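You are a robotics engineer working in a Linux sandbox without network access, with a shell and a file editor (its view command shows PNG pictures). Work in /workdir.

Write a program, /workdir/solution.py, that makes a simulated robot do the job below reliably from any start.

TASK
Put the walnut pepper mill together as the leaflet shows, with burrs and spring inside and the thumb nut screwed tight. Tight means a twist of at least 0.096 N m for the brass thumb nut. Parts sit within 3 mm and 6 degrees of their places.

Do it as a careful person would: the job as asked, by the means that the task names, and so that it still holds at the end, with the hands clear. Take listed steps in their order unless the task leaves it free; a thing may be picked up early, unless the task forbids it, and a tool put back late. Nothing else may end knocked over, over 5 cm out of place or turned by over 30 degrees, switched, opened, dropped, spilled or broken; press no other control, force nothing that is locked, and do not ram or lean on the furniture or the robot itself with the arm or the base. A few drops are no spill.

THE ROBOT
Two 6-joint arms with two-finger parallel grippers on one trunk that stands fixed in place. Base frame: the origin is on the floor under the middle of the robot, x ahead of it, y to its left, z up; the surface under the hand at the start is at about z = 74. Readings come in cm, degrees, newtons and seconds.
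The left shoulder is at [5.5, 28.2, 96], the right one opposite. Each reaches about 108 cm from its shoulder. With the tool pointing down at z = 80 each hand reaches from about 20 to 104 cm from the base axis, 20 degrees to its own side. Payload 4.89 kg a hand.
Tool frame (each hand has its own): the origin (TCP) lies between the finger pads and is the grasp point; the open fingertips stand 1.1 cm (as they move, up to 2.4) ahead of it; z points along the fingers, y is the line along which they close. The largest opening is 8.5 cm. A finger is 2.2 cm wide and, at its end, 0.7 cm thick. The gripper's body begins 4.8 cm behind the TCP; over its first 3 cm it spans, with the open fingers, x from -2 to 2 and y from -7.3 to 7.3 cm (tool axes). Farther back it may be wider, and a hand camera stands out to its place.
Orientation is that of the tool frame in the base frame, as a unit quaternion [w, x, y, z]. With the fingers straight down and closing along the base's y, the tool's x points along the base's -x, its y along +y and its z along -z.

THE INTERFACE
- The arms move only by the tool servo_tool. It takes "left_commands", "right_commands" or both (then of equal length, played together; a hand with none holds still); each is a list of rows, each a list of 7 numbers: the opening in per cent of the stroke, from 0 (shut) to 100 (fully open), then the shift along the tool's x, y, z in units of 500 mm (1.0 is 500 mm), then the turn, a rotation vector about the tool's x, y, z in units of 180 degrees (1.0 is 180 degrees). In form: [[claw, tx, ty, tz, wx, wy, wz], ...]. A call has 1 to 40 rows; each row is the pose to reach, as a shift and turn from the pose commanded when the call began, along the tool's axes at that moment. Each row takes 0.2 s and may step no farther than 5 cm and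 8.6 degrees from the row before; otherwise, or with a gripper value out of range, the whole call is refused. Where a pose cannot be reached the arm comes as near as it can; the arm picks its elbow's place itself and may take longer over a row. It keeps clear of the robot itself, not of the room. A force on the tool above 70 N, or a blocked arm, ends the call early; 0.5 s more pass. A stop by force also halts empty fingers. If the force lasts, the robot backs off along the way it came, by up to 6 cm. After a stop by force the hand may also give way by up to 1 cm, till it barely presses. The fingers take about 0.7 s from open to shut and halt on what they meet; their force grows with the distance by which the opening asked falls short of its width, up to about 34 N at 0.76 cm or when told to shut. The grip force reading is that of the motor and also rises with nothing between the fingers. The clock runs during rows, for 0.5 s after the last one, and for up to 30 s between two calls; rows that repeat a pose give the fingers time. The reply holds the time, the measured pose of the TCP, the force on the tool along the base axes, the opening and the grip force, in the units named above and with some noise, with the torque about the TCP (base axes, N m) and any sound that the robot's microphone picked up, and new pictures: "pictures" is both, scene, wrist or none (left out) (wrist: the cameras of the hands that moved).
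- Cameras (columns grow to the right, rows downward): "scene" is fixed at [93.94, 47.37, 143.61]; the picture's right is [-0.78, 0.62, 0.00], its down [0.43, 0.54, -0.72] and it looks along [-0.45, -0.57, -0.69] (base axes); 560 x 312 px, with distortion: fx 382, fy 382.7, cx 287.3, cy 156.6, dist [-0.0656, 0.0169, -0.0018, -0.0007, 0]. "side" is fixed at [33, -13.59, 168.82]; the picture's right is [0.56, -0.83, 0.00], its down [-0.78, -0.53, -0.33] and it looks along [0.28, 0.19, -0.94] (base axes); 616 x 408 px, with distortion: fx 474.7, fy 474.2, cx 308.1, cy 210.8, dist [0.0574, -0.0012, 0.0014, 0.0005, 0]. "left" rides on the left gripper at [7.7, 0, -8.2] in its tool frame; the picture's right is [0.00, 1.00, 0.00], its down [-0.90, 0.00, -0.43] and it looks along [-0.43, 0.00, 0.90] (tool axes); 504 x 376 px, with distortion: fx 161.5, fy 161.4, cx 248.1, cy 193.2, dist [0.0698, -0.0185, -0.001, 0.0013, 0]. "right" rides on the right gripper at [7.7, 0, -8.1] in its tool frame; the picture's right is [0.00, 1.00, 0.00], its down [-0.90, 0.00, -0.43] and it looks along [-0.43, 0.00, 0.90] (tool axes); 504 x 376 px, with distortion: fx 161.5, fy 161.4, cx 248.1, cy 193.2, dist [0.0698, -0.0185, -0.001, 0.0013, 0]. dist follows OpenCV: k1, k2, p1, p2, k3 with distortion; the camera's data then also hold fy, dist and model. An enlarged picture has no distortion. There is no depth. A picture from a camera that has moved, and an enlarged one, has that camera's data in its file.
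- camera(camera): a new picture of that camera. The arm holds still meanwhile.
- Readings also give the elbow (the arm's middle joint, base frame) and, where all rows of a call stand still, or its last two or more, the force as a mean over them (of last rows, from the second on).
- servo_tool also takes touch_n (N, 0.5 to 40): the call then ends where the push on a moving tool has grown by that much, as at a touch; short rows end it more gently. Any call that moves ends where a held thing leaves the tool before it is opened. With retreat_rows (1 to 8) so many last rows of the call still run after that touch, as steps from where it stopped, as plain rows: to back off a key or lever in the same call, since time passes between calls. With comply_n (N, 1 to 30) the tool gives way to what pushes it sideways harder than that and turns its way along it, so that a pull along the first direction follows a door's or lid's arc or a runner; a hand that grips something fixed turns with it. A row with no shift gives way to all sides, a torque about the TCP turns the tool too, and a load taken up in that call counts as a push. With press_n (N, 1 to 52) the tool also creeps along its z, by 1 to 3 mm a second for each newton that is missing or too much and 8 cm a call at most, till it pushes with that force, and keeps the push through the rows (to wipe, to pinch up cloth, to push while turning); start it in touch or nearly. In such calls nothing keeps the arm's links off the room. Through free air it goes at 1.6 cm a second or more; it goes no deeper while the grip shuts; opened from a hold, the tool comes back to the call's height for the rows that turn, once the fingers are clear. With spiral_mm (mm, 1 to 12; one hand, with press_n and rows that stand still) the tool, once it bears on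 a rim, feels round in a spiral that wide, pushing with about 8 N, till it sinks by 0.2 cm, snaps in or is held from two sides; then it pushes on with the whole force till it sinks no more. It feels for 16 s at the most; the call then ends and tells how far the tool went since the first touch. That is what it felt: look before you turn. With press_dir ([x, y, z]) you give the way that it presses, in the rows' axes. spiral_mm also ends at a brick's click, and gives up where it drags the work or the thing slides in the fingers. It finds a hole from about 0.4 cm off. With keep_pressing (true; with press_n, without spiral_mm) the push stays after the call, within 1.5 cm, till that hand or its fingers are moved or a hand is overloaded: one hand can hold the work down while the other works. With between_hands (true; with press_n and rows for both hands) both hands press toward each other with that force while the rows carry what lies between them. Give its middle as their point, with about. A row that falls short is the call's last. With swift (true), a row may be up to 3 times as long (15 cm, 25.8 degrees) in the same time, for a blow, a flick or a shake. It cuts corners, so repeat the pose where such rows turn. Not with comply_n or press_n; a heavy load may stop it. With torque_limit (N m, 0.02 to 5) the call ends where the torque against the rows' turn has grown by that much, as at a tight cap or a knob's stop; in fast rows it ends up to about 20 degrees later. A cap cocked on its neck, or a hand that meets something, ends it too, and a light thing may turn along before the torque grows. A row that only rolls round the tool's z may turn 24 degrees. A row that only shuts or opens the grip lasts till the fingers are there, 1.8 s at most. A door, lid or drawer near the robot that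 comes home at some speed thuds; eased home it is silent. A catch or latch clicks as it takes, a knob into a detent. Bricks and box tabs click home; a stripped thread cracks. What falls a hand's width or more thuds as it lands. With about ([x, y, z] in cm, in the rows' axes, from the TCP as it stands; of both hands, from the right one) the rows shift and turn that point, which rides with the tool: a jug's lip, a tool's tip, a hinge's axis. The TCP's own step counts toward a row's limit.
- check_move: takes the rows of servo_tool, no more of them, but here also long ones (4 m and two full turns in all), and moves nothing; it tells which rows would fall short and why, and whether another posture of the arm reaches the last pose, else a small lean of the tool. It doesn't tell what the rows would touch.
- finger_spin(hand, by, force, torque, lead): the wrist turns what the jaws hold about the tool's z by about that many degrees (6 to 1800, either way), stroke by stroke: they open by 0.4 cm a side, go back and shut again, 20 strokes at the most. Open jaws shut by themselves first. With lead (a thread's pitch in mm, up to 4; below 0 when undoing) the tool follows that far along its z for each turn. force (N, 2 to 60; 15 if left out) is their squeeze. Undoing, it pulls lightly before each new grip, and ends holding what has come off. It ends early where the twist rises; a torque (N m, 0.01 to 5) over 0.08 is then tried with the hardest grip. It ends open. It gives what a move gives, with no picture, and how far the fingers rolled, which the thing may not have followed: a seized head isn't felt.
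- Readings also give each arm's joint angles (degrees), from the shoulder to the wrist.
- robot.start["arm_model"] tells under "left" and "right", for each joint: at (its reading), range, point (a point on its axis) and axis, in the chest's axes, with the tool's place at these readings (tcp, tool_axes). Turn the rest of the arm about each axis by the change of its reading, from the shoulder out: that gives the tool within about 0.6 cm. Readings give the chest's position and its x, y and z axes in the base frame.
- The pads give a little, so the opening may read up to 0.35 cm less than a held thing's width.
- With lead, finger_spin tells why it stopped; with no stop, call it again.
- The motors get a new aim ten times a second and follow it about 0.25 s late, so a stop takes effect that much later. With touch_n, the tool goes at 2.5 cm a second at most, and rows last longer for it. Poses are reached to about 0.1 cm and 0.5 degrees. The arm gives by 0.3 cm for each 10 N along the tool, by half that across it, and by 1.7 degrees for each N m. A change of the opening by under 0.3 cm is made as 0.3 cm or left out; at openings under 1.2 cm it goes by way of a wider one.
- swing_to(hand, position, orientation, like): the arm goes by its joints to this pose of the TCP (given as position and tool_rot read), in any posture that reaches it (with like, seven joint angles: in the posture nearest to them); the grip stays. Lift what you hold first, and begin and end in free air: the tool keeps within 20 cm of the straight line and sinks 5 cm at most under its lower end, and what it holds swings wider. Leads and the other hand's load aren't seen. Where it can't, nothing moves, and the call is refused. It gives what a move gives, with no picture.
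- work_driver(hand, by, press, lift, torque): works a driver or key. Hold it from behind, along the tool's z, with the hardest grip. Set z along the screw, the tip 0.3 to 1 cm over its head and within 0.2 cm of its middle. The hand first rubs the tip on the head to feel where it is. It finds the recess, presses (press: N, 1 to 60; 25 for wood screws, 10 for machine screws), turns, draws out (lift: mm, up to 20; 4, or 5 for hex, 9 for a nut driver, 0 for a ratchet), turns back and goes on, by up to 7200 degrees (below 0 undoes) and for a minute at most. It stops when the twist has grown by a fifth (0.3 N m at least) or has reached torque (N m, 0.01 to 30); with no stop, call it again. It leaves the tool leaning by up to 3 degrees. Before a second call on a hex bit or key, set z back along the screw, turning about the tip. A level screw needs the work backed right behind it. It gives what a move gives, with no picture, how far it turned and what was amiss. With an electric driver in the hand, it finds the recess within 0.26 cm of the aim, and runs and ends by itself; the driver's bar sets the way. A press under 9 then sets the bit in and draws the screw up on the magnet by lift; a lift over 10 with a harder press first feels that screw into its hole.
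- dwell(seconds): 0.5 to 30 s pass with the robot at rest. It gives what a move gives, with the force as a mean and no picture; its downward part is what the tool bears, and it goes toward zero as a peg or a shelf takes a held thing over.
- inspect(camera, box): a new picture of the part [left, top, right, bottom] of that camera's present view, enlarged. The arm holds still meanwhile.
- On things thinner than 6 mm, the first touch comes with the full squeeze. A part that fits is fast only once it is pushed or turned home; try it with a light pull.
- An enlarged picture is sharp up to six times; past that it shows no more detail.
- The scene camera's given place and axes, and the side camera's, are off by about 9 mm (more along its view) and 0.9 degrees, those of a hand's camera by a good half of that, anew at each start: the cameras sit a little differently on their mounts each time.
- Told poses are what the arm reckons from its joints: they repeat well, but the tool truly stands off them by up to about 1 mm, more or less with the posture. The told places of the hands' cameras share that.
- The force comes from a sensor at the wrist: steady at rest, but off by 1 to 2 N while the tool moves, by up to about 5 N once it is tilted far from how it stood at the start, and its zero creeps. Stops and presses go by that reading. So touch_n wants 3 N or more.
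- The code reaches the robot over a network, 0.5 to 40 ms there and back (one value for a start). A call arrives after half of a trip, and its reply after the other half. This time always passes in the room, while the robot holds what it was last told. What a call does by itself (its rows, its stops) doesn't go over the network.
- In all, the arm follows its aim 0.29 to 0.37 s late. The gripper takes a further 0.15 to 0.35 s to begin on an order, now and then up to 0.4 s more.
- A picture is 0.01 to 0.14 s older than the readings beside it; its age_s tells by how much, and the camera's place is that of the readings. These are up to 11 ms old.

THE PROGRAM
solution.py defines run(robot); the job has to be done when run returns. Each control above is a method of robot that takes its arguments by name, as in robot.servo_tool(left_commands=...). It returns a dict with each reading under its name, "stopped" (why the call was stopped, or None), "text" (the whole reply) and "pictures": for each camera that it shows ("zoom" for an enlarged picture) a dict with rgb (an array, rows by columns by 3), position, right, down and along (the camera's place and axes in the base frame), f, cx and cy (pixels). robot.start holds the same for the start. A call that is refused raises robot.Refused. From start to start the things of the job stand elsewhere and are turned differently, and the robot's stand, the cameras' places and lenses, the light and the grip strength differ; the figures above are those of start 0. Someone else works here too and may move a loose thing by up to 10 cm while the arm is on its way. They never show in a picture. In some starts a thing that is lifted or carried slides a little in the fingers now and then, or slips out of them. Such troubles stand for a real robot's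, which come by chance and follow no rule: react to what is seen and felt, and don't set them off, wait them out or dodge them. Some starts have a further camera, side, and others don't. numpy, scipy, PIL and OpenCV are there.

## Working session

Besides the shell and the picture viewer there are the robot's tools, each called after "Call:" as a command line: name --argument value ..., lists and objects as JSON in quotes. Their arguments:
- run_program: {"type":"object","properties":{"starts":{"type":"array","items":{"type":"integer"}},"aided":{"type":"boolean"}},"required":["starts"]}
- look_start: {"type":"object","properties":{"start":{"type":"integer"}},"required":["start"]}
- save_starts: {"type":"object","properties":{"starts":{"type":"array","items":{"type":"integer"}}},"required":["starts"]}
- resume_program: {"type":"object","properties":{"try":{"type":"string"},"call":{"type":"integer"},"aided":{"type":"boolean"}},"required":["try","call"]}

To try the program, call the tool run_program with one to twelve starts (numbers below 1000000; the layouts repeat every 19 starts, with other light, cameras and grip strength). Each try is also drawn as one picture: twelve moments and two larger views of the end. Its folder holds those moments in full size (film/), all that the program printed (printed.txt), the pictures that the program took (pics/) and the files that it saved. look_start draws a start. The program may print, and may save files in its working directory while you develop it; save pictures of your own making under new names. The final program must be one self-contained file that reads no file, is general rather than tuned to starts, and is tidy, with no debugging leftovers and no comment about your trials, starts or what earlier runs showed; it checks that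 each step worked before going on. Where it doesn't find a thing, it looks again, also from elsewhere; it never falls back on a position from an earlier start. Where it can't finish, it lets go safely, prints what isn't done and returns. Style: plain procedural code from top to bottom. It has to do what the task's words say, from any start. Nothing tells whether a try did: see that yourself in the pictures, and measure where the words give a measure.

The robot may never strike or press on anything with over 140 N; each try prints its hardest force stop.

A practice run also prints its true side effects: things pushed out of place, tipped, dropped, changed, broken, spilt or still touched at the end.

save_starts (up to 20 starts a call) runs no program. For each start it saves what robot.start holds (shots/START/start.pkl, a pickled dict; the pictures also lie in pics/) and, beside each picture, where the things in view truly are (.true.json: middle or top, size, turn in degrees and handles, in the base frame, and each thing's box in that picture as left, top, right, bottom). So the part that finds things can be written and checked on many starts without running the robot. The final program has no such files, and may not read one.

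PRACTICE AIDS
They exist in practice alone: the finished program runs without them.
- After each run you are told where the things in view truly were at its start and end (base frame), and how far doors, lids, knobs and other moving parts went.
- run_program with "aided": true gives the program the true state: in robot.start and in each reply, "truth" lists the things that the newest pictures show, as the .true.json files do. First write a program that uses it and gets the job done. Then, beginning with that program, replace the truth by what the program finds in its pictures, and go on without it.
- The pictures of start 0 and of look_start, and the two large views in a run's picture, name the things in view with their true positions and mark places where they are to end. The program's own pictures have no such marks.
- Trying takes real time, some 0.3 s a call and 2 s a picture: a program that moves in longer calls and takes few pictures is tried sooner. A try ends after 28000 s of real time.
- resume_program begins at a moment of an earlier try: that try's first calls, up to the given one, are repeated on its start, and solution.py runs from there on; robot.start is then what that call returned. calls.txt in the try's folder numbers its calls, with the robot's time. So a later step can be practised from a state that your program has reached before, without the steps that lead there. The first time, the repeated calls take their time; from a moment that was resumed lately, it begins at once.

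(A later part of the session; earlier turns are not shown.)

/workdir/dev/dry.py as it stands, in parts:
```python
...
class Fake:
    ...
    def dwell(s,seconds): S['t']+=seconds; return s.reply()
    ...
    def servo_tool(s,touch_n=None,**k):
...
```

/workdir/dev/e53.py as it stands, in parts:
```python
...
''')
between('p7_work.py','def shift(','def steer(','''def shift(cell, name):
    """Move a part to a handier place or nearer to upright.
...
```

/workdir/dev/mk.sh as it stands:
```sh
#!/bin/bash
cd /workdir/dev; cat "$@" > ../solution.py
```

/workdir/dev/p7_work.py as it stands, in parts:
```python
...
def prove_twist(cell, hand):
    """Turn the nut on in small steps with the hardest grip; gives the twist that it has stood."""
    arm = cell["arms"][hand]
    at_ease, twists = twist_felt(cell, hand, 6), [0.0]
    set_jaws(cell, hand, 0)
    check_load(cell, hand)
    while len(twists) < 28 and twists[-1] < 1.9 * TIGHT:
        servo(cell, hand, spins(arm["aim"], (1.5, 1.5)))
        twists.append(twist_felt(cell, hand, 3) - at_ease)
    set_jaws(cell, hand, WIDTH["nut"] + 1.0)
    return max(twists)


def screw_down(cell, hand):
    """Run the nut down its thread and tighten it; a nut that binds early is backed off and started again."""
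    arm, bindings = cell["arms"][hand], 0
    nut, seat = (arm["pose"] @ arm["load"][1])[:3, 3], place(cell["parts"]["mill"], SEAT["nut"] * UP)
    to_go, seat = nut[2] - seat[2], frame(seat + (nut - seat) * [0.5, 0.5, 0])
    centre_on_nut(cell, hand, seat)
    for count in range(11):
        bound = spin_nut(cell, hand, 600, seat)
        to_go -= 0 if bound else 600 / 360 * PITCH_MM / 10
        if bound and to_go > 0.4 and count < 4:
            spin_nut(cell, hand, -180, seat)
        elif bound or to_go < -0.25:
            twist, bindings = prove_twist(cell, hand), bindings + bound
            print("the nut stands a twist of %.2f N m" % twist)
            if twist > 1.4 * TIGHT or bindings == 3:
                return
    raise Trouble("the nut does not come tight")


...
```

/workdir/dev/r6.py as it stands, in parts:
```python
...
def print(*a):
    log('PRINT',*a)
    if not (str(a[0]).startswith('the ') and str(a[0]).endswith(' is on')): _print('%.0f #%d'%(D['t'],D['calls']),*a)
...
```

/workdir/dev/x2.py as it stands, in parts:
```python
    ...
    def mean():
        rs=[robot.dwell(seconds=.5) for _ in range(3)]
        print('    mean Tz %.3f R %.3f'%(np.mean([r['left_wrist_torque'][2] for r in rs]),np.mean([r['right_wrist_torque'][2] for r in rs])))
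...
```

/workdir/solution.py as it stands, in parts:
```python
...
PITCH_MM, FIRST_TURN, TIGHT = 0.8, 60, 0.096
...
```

```bash
cd /workdir/dev; cp ../solution.py final34.py; sed -n 150,228p p3_arm.py; sed -n 110,165p p1_models.py; cat rx.py rz.py | head -80
```

```text
    boxes = gripper_boxes(tool, width) + link_boxes(stance["joints"])
    return clearance(cell, boxes + (load_boxes(arm, tool) if loaded else []), things)


# ---------------------------------------------------------------- moving

def control(cell, name, **arguments):
    try:
        reply = getattr(cell["robot"], name)(**arguments)
    except cell["robot"].Refused as refusal:
        raise Trouble("%s was refused: %s" % (name, refusal))
    for hand, arm in cell["arms"].items():
        if hand + "_position" in reply:
            arm["pose"], arm["width"] = tool_of(reply, hand), reply[hand + "_grip_width"]
            arm["roll"] = reply[hand + "_joint angles"][6] * arm["side"]
    return reply


def lose(cell, name, last_seen, why="is not where it should be"):
    """Note that a part has to be looked for again."""
    cell["missing"][name] = np.array(last_seen)
    return Trouble("the %s %s" % (name, why))


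def notice_slips(cell):
    for arm in cell["arms"].values():
        if arm["load"] and arm["width"] < (1.6 if arm["screwing"] else 0.72):
            (name, held), arm["load"], arm["screwing"] = arm["load"], None, False
            raise lose(cell, name, (arm["pose"] @ held)[:3, 3], "has slipped out of the fingers")


def servo(cell, hand, poses, opening=None, **options):
    """Take the tool through these poses; tells whether it was stopped or fell short."""
    arm = cell["arms"][hand]
    if opening is not None:
        arm["opening"] = float(np.clip(opening, 0, STROKE))
    while True:
        steps = [inverse(arm["aim"]) @ pose for pose in poses[:40]]
        wide = [k for k, step in enumerate(steps) if np.linalg.norm(turn_vector(step[:3, :3])) > 140]
        steps = steps[:wide[0]] if wide else steps
        rows = [[100 * arm["opening"] / STROKE, *map(float, np.r_[step[:3, 3] / 50, turn_vector(step[:3, :3]) / 180])]
                for step in steps]
        reply = control(cell, "servo_tool", **{hand + "_commands": rows}, **options)
        arm["aim"], poses = poses[len(rows) - 1], poses[len(rows):]
        stopped = bool(reply["stopped"]) or "out of reach" in reply["text"]
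        if stopped:
            arm["aim"] = arm["pose"]
            if "left the tool" in reply["text"]:
                control(cell, "dwell", seconds=1)
        notice_slips(cell)
        if stopped or not poses:
            return stopped


def glide(start, goal, step=3.5, detour=0.0):
    """Evenly spaced poses from start to goal; the hand turns about the vertical and leans as it goes."""
    ends = []
    for pose in (start, goal):
        lean = swing(-UP, pose[:3, 2])
        heading = heading_of(lean.T @ pose[:3, 0])
        ends.append(np.r_[pose[:3, 3], heading, turn([0, 0, -heading]) @ turn_vector(lean)])
    change = ends[1] - ends[0]
    change[3] = wrap(change[3])
    change[3] -= detour * np.sign(change[3])
    count = int(max(np.linalg.norm(change[:3]) / step, np.hypot(change[3], 1.3 * np.linalg.norm(change[4:])) / 6.5)) + 1
    return [frame(s[:3], turn([0, 0, s[3]]) @ turn(s[4:]) @ FINGERS_DOWN)
            for s in ends[0] + np.arange(1, count + 1)[:, None] / count * change]


def move(cell, hand, goal, step=3.5, opening=None, **options):
    """Go straight to a pose and settle there; tells whether something stopped the move."""
    poses = glide(cell["arms"][hand]["aim"], goal, step)
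    return servo(cell, hand, poses + [goal], opening, **options)


def set_jaws(cell, hand, opening):
    servo(cell, hand, [cell["arms"][hand]["aim"]] * 3, opening)


    "head": [(body([(2.4, 0), (2.64, 0.5), (2.61, 1.66), (2.17, 2.34), (2.03, 2.5)]),
              body([(0.58, 0), (0.41, 0.15), (0.41, 2.5)]))],
    "crank": [(body([(0.89, 0), (0.89, 0.75), (0.85, 0.79)]), body([(0.295, 0), (0.295, 0.79)], SQUARE)),
              (body([(1, 0), (1, 0.33)], oblong(2.37, 0.42), at=(3.07, 0, 0)), None),
              (body([(0.47, 0.33), (0.66, 0.85), (0.73, 1.3), (0.69, 1.65), (0.4, 2.2)], at=KNOB), None)],
    "nut": [(body([(0.91, 0), (1.0, 0.08), (1.0, 1.1), (0.975, 1.13), (0.96, 1.3), (0.89, 1.48), (0.72, 1.66),
                   (0.52, 1.79), (0.25, 1.88), (0.01, 1.92)]), body([(0.42, 0), (0.285, 0.14), (0.285, 1.2)]))],
}
MODELS = {name: make_model(solids) for name, solids in SOLIDS.items()}
PAD = oblong(1.095, 1.875, (0.49, 0))
PADS = make_model([(body([(1, a), (1, b)], PAD, at=(0, -0.72, 0)), None)
                   for a, b in ((4.27, 4.43), (4.43, 4.935), (-4.43, -4.27), (-4.935, -4.43))], 0.1)
PADS_IN_TOOL = frame(rot=turn([90, 0, 0]))

# The parts in the leaflet's order; "mill" is the foot with all that is on it so far.  For each: the height of its
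# seat over the foot's underside, its width where it is gripped, how far down the fingertips come on it, where it
# is gripped when it doesn't stand, the leans of the hand that let the shaft pass, and its tilts when toppled.
ORDER = ("cone", "ring", "spring", "barrel", "disc", "head", "crank", "nut")
SEAT = dict(cone=1.4, ring=1.4, spring=3.0, barrel=1.4, disc=9.6, head=10.55, crank=13.05, nut=13.85)
WIDTH = dict(mill=5.6, cone=2.0, ring=3.2, spring=1.3, barrel=5.2, disc=5.0, head=5.25, crank=1.78, nut=2.0)
LOWEST = dict(mill=0.3, cone=0.25, ring=0.3, spring=0.9, barrel=7.4, disc=0.3, head=0.5, crank=0.15, nut=0.3)
WAIST = dict(mill=0.9, cone=0.6, ring=0.9, spring=1.2, barrel=4.6, disc=0.75, head=1.15, crank=0.4, nut=0.7)
LEANS = dict(cone=(27.5, 50), ring=(27.5, 50), spring=(27.5, 50), barrel=(0,), disc=(0, 27.5), head=(0, 27.5),
             crank=(27.5, 0), nut=(0,))
TOPPLED = dict(mill=(100,), cone=(92, 109), ring=(90,), spring=(90,), barrel=(91,), head=(90,),
               nut=(90, 125, 145, 165))
KEYED, KEY_PLAY = ("cone", "crank"), 12.5
PITCH_MM, FIRST_TURN, TIGHT = 0.8, 60, 0.096


def mill_model(done):
    return make_model(SOLIDS["foot"] + [pair for name in done for pair in raised(SOLIDS[name], SEAT[name])])


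def askew(held):
    """Whether the fingers close on a part otherwise than across its bore."""
    return abs(held[1, 2]) > 0.3


def grip_width(name, held):
    """How wide a part is where the pads meet it."""
    x, y, z = place(held, MODELS[name]["edges"][:, :3]).T
    return np.ptp(np.r_[0, y[(np.abs(x) < 1.0) & (np.abs(y) < 3.7) & (z > -1.4) & (z < 2.2)]])


def width_fits(name, held, width):
    """Whether the fingers' opening is that of a part; one that is taken askew may turn between them."""
    expected = grip_width(name, held)
    return (0.72 if askew(held) else expected - 0.45) < width < expected + 0.45


_fm=fit_mill
def fit_mill(cell,views):
    _fm(cell,views)
    if not D.get('once'): D['once']=1; cell['parts']['mill']=shifted(cell['parts']['mill'],[-.22,.2,0])
_print=print
def print(*a):
    log('PRINT',*a)
    if not (str(a[0]).startswith('the ') and str(a[0]).endswith(' is on')): _print('%.0f #%d'%(D['t'],D['calls']),*a)
_advance=advance
def advance(cell,name):
    checkpoint(cell,name); return _advance(cell,name)
_overview=overview
def overview(cell,hand,middle):
    D['nosave']=1
    try: v=_overview(cell,hand,middle)
    finally: D['nosave']=0
    save_view(v,'mos_%d'%D['calls'],board=cell['board'],covered=np.packbits(v['rgb'].sum(2)>0),arms=cell['arms']); return v
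_guesses=guesses
def guesses(*a):
    D['quiet']=1; g=_guesses(*a); D['quiet']=0
    log('guesses',' '.join('%s %.0f %s t%.0f;'%(n,w,np.round(place(p,MODELS[n]['middle']),1),angle(p[:3,2],UP)) for w,n,p,v in g)); return g
_fit_resting=fit_resting
def fit_resting(cell,name,views,*a):
    q=D.get('quiet'); D['quiet']=1; p=_fit_resting(cell,name,views,*a); D['quiet']=q
    if not q:
        s=np.divide(*support([(MODELS[name],v) for v in views],p))
        log('   rest',name,[v['id'] for v in views],'%.2f'%s,p[:3,3],'z',p[:3,2],'yaw %.1f'%heading_of(p[:3,0]))
        D.setdefault('fits',[]).append((name if name!='mill' else MODELS[name]['solids'],[(v.get('id'),v['pose']) for v in views],p,s))
    return p
def wrapped(fn):
    def f(cell,*a):
        r=fn(cell,*a); log('==',fn.__name__,[x for x in a if isinstance(x,(str,float))],'->',r if np.ndim(r)==0 else ''); return r
    return f
for _n in ('find_on_shaft','lowest_release','shift','calibrate','prove_twist','spin_nut','stands_well','thread','lower','bites'): globals()[_n]=wrapped(globals()[_n])
_teeth=teeth_showing
def teeth_showing(*a):
    r=_teeth(*a); log('teeth',r); return r
_fm=fit_mill
def fit_mill(cell,views):
    _fm(cell,views)
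    if not D.get('once'): D['once']=1; cell['parts']['mill']=shifted(cell['parts']['mill'],[-.22,.2,0])
def run(robot):
    cell=resumed(robot)
    try:
        for name in ORDER:
            if name not in cell['done']: put_on(cell,name)
    except Trouble as t: print(t)
    withdraw(cell); print('done',cell['done'])
```

```bash
cd /workdir/dev; cat > e60.py <<'EOF'
import numpy as np, json
def run(robot):
    s=robot.start
    hand='left' if s['left_grip_width']<s['right_grip_width'] else 'right'
    print(hand,{k:v for k,v in s.items() if k not in('pictures','text','truth','arm_model')})
    T={}
    def note(r):
        for t in r.get('truth',[]) or []: T[t['name']]=t
        return r
    note(s)
    note(robot.camera(camera=hand))
    for n in ('brass thumb nut','mill foot','brass crank'): print(T.get(n))
    def tw(n=3):
        rs=[note(robot.dwell(seconds=.5)) for _ in range(n)]
        return np.mean([r[hand+'_wrist_torque'][2] for r in rs]),rs[-1]
    def sv(rows,**k): return note(robot.servo_tool(**{hand+'_commands':rows},**k))
    def state(tag,z):
        t,r=tw(4); n=T['brass thumb nut']; f=T.get('mill foot',{})
        print(tag,'tw %.3f'%(t-z),'w',r[hand+'_grip_width'],'gf',r[hand+'_grasp_force'],'F',r[hand+'_ft_force'],'j7',r[hand+'_joint angles'][6],'nut',n['yaw'],n['foot_top_z'],'foot',f.get('yaw'))
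    z,_=tw(8)
    sv([[0,0,0,0,0,0,0]]*3)
    state('shut',z)
    for k in range(40):
        sv([[0,0,0,0,0,0,1.5/180]]*2)
        state(k,z)
    sv([[35,0,0,0,0,0,0]]*3)
    state('open',z)
EOF
cp e60.py ../solution.py
```

```text
(no output)
```

Call:
resume_program --try "034_start204" --call 299 --aided true

```text
start 204: the program ran to its end; ended at 1005 s after 219 calls; force stops 0; side effects: pm foot is still touched; picture: runs/035_start204/film.png
truly, at the start (base frame, cm): mill foot middle [67.3, 3.0, 82.6], turned -90.0 degrees; white cone burr middle [53.6, 4.7, 74.8], turned -14.0 degrees; grey ring burr middle [58.4, 15.0, 76.1], turned -164.0 degrees; steel spring middle [79.4, 6.9, 76.4], turned 69.0 degrees; walnut barrel middle [79.1, 28.9, 79.6], turned 49.0 degrees; brass bearing disc middle [82.1, -1.4, 75.7], turned -158.0 degrees; walnut mill head middle [79.1, -16.6, 76.4], turned 56.0 degrees; brass crank middle [56.7, -10.5, 76.3], turned 27.0 degrees; brass thumb nut middle [65.7, -12.4, 76.1], turned -113.0 degrees; grey plastic board middle [70.8, 3.0, 74.6], turned -90.0 degrees
truly, at the end (base frame, cm): mill foot middle [67.5, 2.9, 82.6], turned -93.0 degrees; white cone burr middle [67.5, 2.8, 77.4], turned 176.0 degrees; grey ring burr middle [67.5, 2.8, 77.5], turned -108.0 degrees; steel spring middle [67.6, 2.8, 79.4], turned 37.0 degrees; walnut barrel middle [67.5, 2.9, 81.0], turned 33.0 degrees; brass bearing disc middle [67.5, 2.8, 85.3], turned -130.0 degrees; walnut mill head middle [67.5, 2.9, 87.0], turned 84.0 degrees; brass crank middle [69.9, 2.8, 89.3], turned -4.0 degrees; brass thumb nut middle [67.5, 2.9, 90.1], turned -89.0 degrees; grey plastic board middle [70.8, 3.0,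 74.6], turned -90.0 degrees; pepper mill leaflet middle [97.1, 2.4, 87.3], turned -88.0 degrees
truly, parts that move: brown gift box right inner wall turns from 90 (shut) to 0 (open) degrees: -0 at the start, -0 to -0 on the way, -0 at the end
, 91.0] foot -93.0
13 tw 0.090 w 2.0 gf 21.3 F [-0.7, 0.0, -0.6] j7 20.9 nut -89.0 [89.1, 91.0] foot -93.0
14 tw 0.100 w 2.0 gf 20.7 F [-0.6, 1.0, -0.8] j7 22.2 nut -89.0 [89.1, 91.0] foot -93.0
15 tw 0.095 w 2.0 gf 20.5 F [-0.4, 0.5, -0.5] j7 23.8 nut -89.0 [89.1, 91.0] foot -93.0
16 tw 0.070 w 2.0 gf 20.8 F [-0.4, 0.9, -0.6] j7 25.2 nut -89.0 [89.1, 91.0] foot -93.0
17 tw 0.040 w 2.0 gf 21.3 F [0.0, 0.4, -0.8] j7 26.8 nut -89.0 [89.1, 91.0] foot -93.0
18 tw 0.075 w 2.0 gf 21.1 F [-0.4, 0.8, -0.6] j7 28.2 nut -89.0 [89.1, 91.0] foot -93.0
19 tw 0.065 w 2.0 gf 21.0 F [-0.2, 1.2, -0.6] j7 29.7 nut -89.0 [89.1, 91.0] foot -93.0
20 tw 0.030 w 1.96 gf 21.0 F [-0.1, 0.7, -0.9] j7 31.6 nut -89.0 [89.1, 91.0] foot -93.0
21 tw 0.015 w 1.96 gf 20.9 F [0.2, 0.8, -1.1] j7 32.8 nut -89.0 [89.1, 91.0] foot -93.0
22 tw 0.025 w 1.96 gf 20.5 F [-0.8, 0.3, -1.0] j7 34.3 nut -89.0 [89.1, 91.0] foot -93.0
23 tw 0.020 w 1.96 gf 20.5 F [-0.3, 0.4, -1.1] j7 35.8 nut -89.0 [89.1, 91.0] foot -93.0
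24 tw 0.028 w 1.96 gf 20.7 F [-0.7, 0.8, -0.9] j7 37.2 nut -89.0 [89.1, 91.0] foot -93.0
25 tw 0.020 w 1.96 gf 20.5 F [-0.3, 0.5, -1.0] j7 38.8 nut -89.0 [89.1, 91.0] foot -93.0
26 tw 0.020 w 1.96 gf 20.5 F [-1.0, 0.8, -1.7] j7 40.4 nut -89.0 [89.1, 91.0] foot -93.0
27 tw 0.005 w 1.96 gf 20.7 F [-0.5, 0.2, -1.1] j7 42.0 nut -89.0 [89.1, 91.0] foot -93.0
28 tw -0.010 w 1.96 gf 20.8 F [-0.7, 0.3, -0.8] j7 43.6 nut -89.0 [89.1, 91.0] foot -93.0
29 tw 0.002 w 1.96 gf 20.5 F [-0.3, 0.4, -0.6] j7 45.1 nut -89.0 [89.1, 91.0] foot -93.0
30 tw 0.015 w 1.96 gf 20.6 F [-0.1, 0.9, -1.0] j7 46.5 nut -89.0 [89.1, 91.0] foot -93.0
31 tw 0.070 w 1.96 gf 21.0 F [0.0, 0.6, -1.5] j7 48.0 nut -89.0 [89.1, 91.0] foot -93.0
32 tw 0.070 w 1.96 gf 20.8 F [0.3, 0.9, -0.8] j7 49.5 nut -89.0 [89.1, 91.0] foot -93.0
33 tw 0.112 w 1.96 gf 20.5 F [-0.4, 0.6, -0.9] j7 50.6 nut -89.0 [89.1, 91.0] foot -93.0
34 tw 0.125 w 1.96 gf 21.3 F [-0.4, 0.4, -0.7] j7 52.2 nut -89.0 [89.1, 91.0] foot -93.0
35 tw 0.120 w 1.96 gf 20.8 F [-0.6, 1.3, -0.4] j7 53.6 nut -89.0 [89.1, 91.0] foot -93.0
36 tw 0.148 w 1.96 gf 20.5 F [-0.5, 0.3, -0.6] j7 55.1 nut -89.0 [89.1, 91.0] foot -93.0
37 tw 0.153 w 1.96 gf 20.9 F [-0.2, 0.2, -1.1] j7 56.4 nut -89.0 [89.1, 91.0] foot -94.0
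38 tw 0.145 w 1.96 gf 21.1 F [-0.8, 0.7, -0.6] j7 58.3 nut -89.0 [89.1, 91.0] foot -94.0
39 tw 0.140 w 1.96 gf 20.7 F [-0.6, 0.5, -0.3] j7 59.6 nut -89.0 [89.1, 91.0] foot -93.0
open tw 0.015 w 3.0 gf 0.0 F [0.0, 0.5, -0.5] j7 60.1 nut -89.0 [89.1, 91.0] foot -93.0
```

```bash
cd /workdir/runs; cut -c1-600 035_start204/printed.txt | head -22; cat 035_start204/calls.txt | sed -n 290,302p
```

```text
right {'stopped': None, 'time': 782.6, 'left_position': [67.76, 3.77, 77.26], 'left_tool_rot': [-0.397, -0.526, 0.688, -0.304], 'left_ft_force': [1.8, -0.6, 0.5], 'left_wrist_torque': [0.08, -0.05, -0.12], 'left_grip_width': 5.48, 'left_grasp_force': 20.7, 'left_joint angles': [3.9, 51.7, 0.0, 87.8, 120.8, 31.8, 68.2], 'left_elbow': [39.2, 39.0, 122.42], 'right_position': [67.48, 2.9, 91.8], 'right_tool_rot': [0.0, -0.223, 0.975, 0.002], 'right_ft_force': [-0.1, 0.6, -0.9], 'right_wrist_torque': [-0.1, -0.01, 0.0], 'right_grip_width': 3.03, 'right_grasp_force': 0.1, 'right_joint angles': [25.9
{'name': 'brass thumb nut', 'centre': [67.5, 2.9, 90.1], 'size': [2.0, 2.0, 1.9], 'yaw': -89.0, 'tilt': 0, 'foot_top_z': [89.1, 91.0]}
{'name': 'mill foot', 'centre': [67.5, 2.9, 82.6], 'size': [5.6, 5.6, 14.8], 'yaw': -93.0, 'tilt': 0, 'foot_top_z': [75.2, 89.9]}
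{'name': 'brass crank', 'centre': [69.9, 2.8, 89.3], 'size': [6.5, 1.7, 2.2], 'yaw': -4.0, 'tilt': 1, 'foot_top_z': [88.2, 90.5]}
shut tw -0.020 w 1.96 gf 21.1 F [-0.2, 0.3, -0.3] j7 -0.3 nut -89.0 [89.1, 91.0] foot -93.0
0 tw -0.008 w 1.96 gf 21.3 F [-0.3, 0.6, -0.7] j7 1.3 nut -89.0 [89.1, 91.0] foot -93.0
1 tw 0.040 w 1.96 gf 21.8 F [-1.3, 0.2, -0.9] j7 2.9 nut -89.0 [89.1, 91.0] foot -93.0
2 tw 0.055 w 1.96 gf 20.5 F [-0.7, 0.8, -0.9] j7 4.4 nut -89.0 [89.1, 91.0] foot -93.0
3 tw 0.083 w 1.96 gf 21.2 F [-0.4, 1.1, -0.9] j7 5.7 nut -89.0 [89.1, 91.0] foot -93.0
4 tw 0.090 w 1.96 gf 20.9 F [-0.2, 0.8, -0.6] j7 7.1 nut -89.0 [89.1, 91.0] foot -93.0
5 tw 0.125 w 1.96 gf 20.7 F [0.1, 0.7, -1.0] j7 8.7 nut -89.0 [89.1, 91.0] foot -93.0
6 tw 0.122 w 1.96 gf 20.8 F [-0.5, 1.4, -1.1] j7 10.1 nut -89.0 [89.1, 91.0] foot -93.0
7 tw 0.138 w 1.96 gf 20.6 F [-0.5, 0.7, -0.6] j7 11.7 nut -89.0 [89.1, 91.0] foot -93.0
8 tw 0.140 w 1.96 gf 21.1 F [-0.8, 0.5, -0.7] j7 13.1 nut -89.0 [89.1, 91.0] foot -93.0
9 tw 0.128 w 1.96 gf 20.6 F [-1.1, 0.5, -0.2] j7 14.6 nut -89.0 [89.1, 91.0] foot -93.0
10 tw 0.090 w 1.96 gf 20.8 F [-0.6, 0.1, -0.9] j7 16.2 nut -89.0 [89.1, 91.0] foot -93.0
11 tw 0.113 w 1.96 gf 21.2 F [-0.6, 0.6, -0.9] j7 17.8 nut -89.0 [89.1, 91.0] foot -93.0
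12 tw 0.090 w 2.0 gf 20.6 F [-0.3, 0.3, -0.7] j7 19.2 nut -89.0 [89.1, 91.0] foot -93.0
13 tw 0.090 w 2.0 gf 21.3 F [-0.7, 0.0, -0.6] j7 20.9 nut -89.0 [89.1, 91.0] foot -93.0
14 tw 0.100 w 2.0 gf 20.7 F [-0.6, 1.0, -0.8] j7 22.2 nut -89.0 [89.1, 91.0] foot -93.0
15 tw 0.095 w 2.0 gf 20.5 F [-0.4, 0.5, -0.5] j7 23.8 nut -89.0 [89.1, 91.0] foot -93.0
16 tw 0.070 w 2.0 gf 20.8 F [-0.4, 0.9, -0.6] j7 25.2 nut -89.0 [89.1, 91.0] foot -93.0
290 702.2 s servo_tool
291 703.2 s servo_tool
292 744.6 s finger_spin
293 745.9 s servo_tool
294 748.3 s servo_tool
295 749.3 s servo_tool
296 776.9 s finger_spin
297 778.1 s servo_tool
298 781.6 s servo_tool
299 782.6 s servo_tool
300 782.6 s camera
301 783.7 s dwell
302 784.7 s dwell
```

```bash
cd /workdir/runs; for d in 0[23]*; do if [ -f $d/log.txt ]; then n=$(grep -c finger_spin $d/log.txt); if [ $n -gt 0 ]; then echo "$d: $(grep 'prove_twist' $d/log.txt | sed 's/.*->//' | cut -c1-6 | tr '\n' ' ')"; fi; fi; done | tail -50; grep -h "finger_spin" 033_start83/log.txt | cut -c1-700
```

```text
021_start5:  0.136 
024_start12:  0.143 
024_start39:  0.210 
024_start41:  0.203 
024_start42:  0.263 
024_start44:  0.231 
025_start18:  0.186 
025_start45:  0.2 
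025_start46:  0.153 
025_start47:  0.2 
025_start49:  0.188 
025_start51:  0.259 
025_start52:  0.191 
025_start53:  0.205 
025_start55:  0.201 
027_start58:  0.253 
027_start59:  0.19 
027_start60:  0.211 
027_start61:  0.183 
027_start63:  0.238 
027_start64:  0.209 
027_start65:  0.235 
027_start66:  0.183 
027_start81:  0.335 
028_start100:  0.173 
028_start62:  0.176 
028_start67:  0.226 
028_start68:  0.206 
028_start69:  0.224 
028_start70: 
028_start71:  0.206 
028_start72:  0.166 
028_start73:  0.231 
028_start74:  0.196 
028_start75:  0.078  0.195 
028_start76:  0.25 
029_start119:  0.2 
029_start77:  0.201 
029_start78:  0.180 
029_start79:  0.175 
029_start80:  0.263 
029_start83:  0.169 
029_start84:  0.165 
029_start85:  0.205 
029_start86:  0.199 
029_start87:  0.228 
029_start89:  0.195 
029_start94:  0.203 
030_start83: 
033_start83:  0.180 
660.0 #287 finger_spin right 0 {'hand': 'right', 'by': 600, 'force': 20, 'torque': 0.1824, 'lead': np.float64(0.8)} [75.92  4.7  91.8 ] F [0.7, 0.3, -0.1] T [-0.04, 0.11, 0.0] w 3.11 j7 59.7  fingers rolled: 600.0 | strokes: 5
705.4 #291 finger_spin right 0 {'hand': 'right', 'by': 600, 'force': 20, 'torque': 0.1824, 'lead': np.float64(0.8)} [75.92  4.71 91.86] F [0.4, 0.0, 0.5] T [0.01, 0.07, -0.01] w 3.08 j7 60.6  fingers rolled: 600.0 | strokes: 5
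750.6 #295 finger_spin right 0 {'hand': 'right', 'by': 600, 'force': 20, 'torque': 0.1824, 'lead': np.float64(0.8)} [75.94  4.68 91.74] F [-0.2, -0.4, -0.3] T [0.06, -0.03, -0.01] w 3.04 j7 59.8  fingers rolled: 600.0 | strokes: 5
782.5 #299 finger_spin right 0 {'hand': 'right', 'by': 600, 'force': 20, 'torque': 0.1824, 'lead': np.float64(0.8)} [75.89  4.79 91.81] F [0.3, -0.2, -0.4] T [0.03, 0.04, -0.01] w 3.04 j7 97.2 the twist at the wrist rose to the torque asked for fingers rolled: 288.0 | strokes: 4 | stopped: the twist at the wrist rose to the torque asked for
```

```bash
cd /workdir/dev; python - <<'EOF'
s=open('p7_work.py').read()
s=s.replace("""            if twist > 1.4 * TIGHT or bindings == 3:
                return
""","""            if twist > (1.4 if bindings < 3 else 1.15) * TIGHT:
                return
            if bindings == 3:
                break
""")
s=s.replace("while len(twists) < 28 and","while len(twists) < 37 and")
open('p7_work.py','w').write(s)
EOF
diff p7_work.py bak34/p7_work.py
./mk.sh p[0-9]_*.py dbg.py r6.py; python -c "import ast;ast.parse(open('/workdir/solution.py').read())"; df -h /workdir | tail -1; du -sh ../runs
```

```text
317c317
<     while len(twists) < 37 and twists[-1] < 1.9 * TIGHT:
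---
>     while len(twists) < 28 and twists[-1] < 1.9 * TIGHT:
338c338
<             if twist > (1.4 if bindings < 3 else 1.15) * TIGHT:
---
>             if twist > 1.4 * TIGHT or bindings == 3:
340,341d339
<             if bindings == 3:
<                 break
/dev/vda        252G  6.5G   75G   8% /
5.0G	../runs
```

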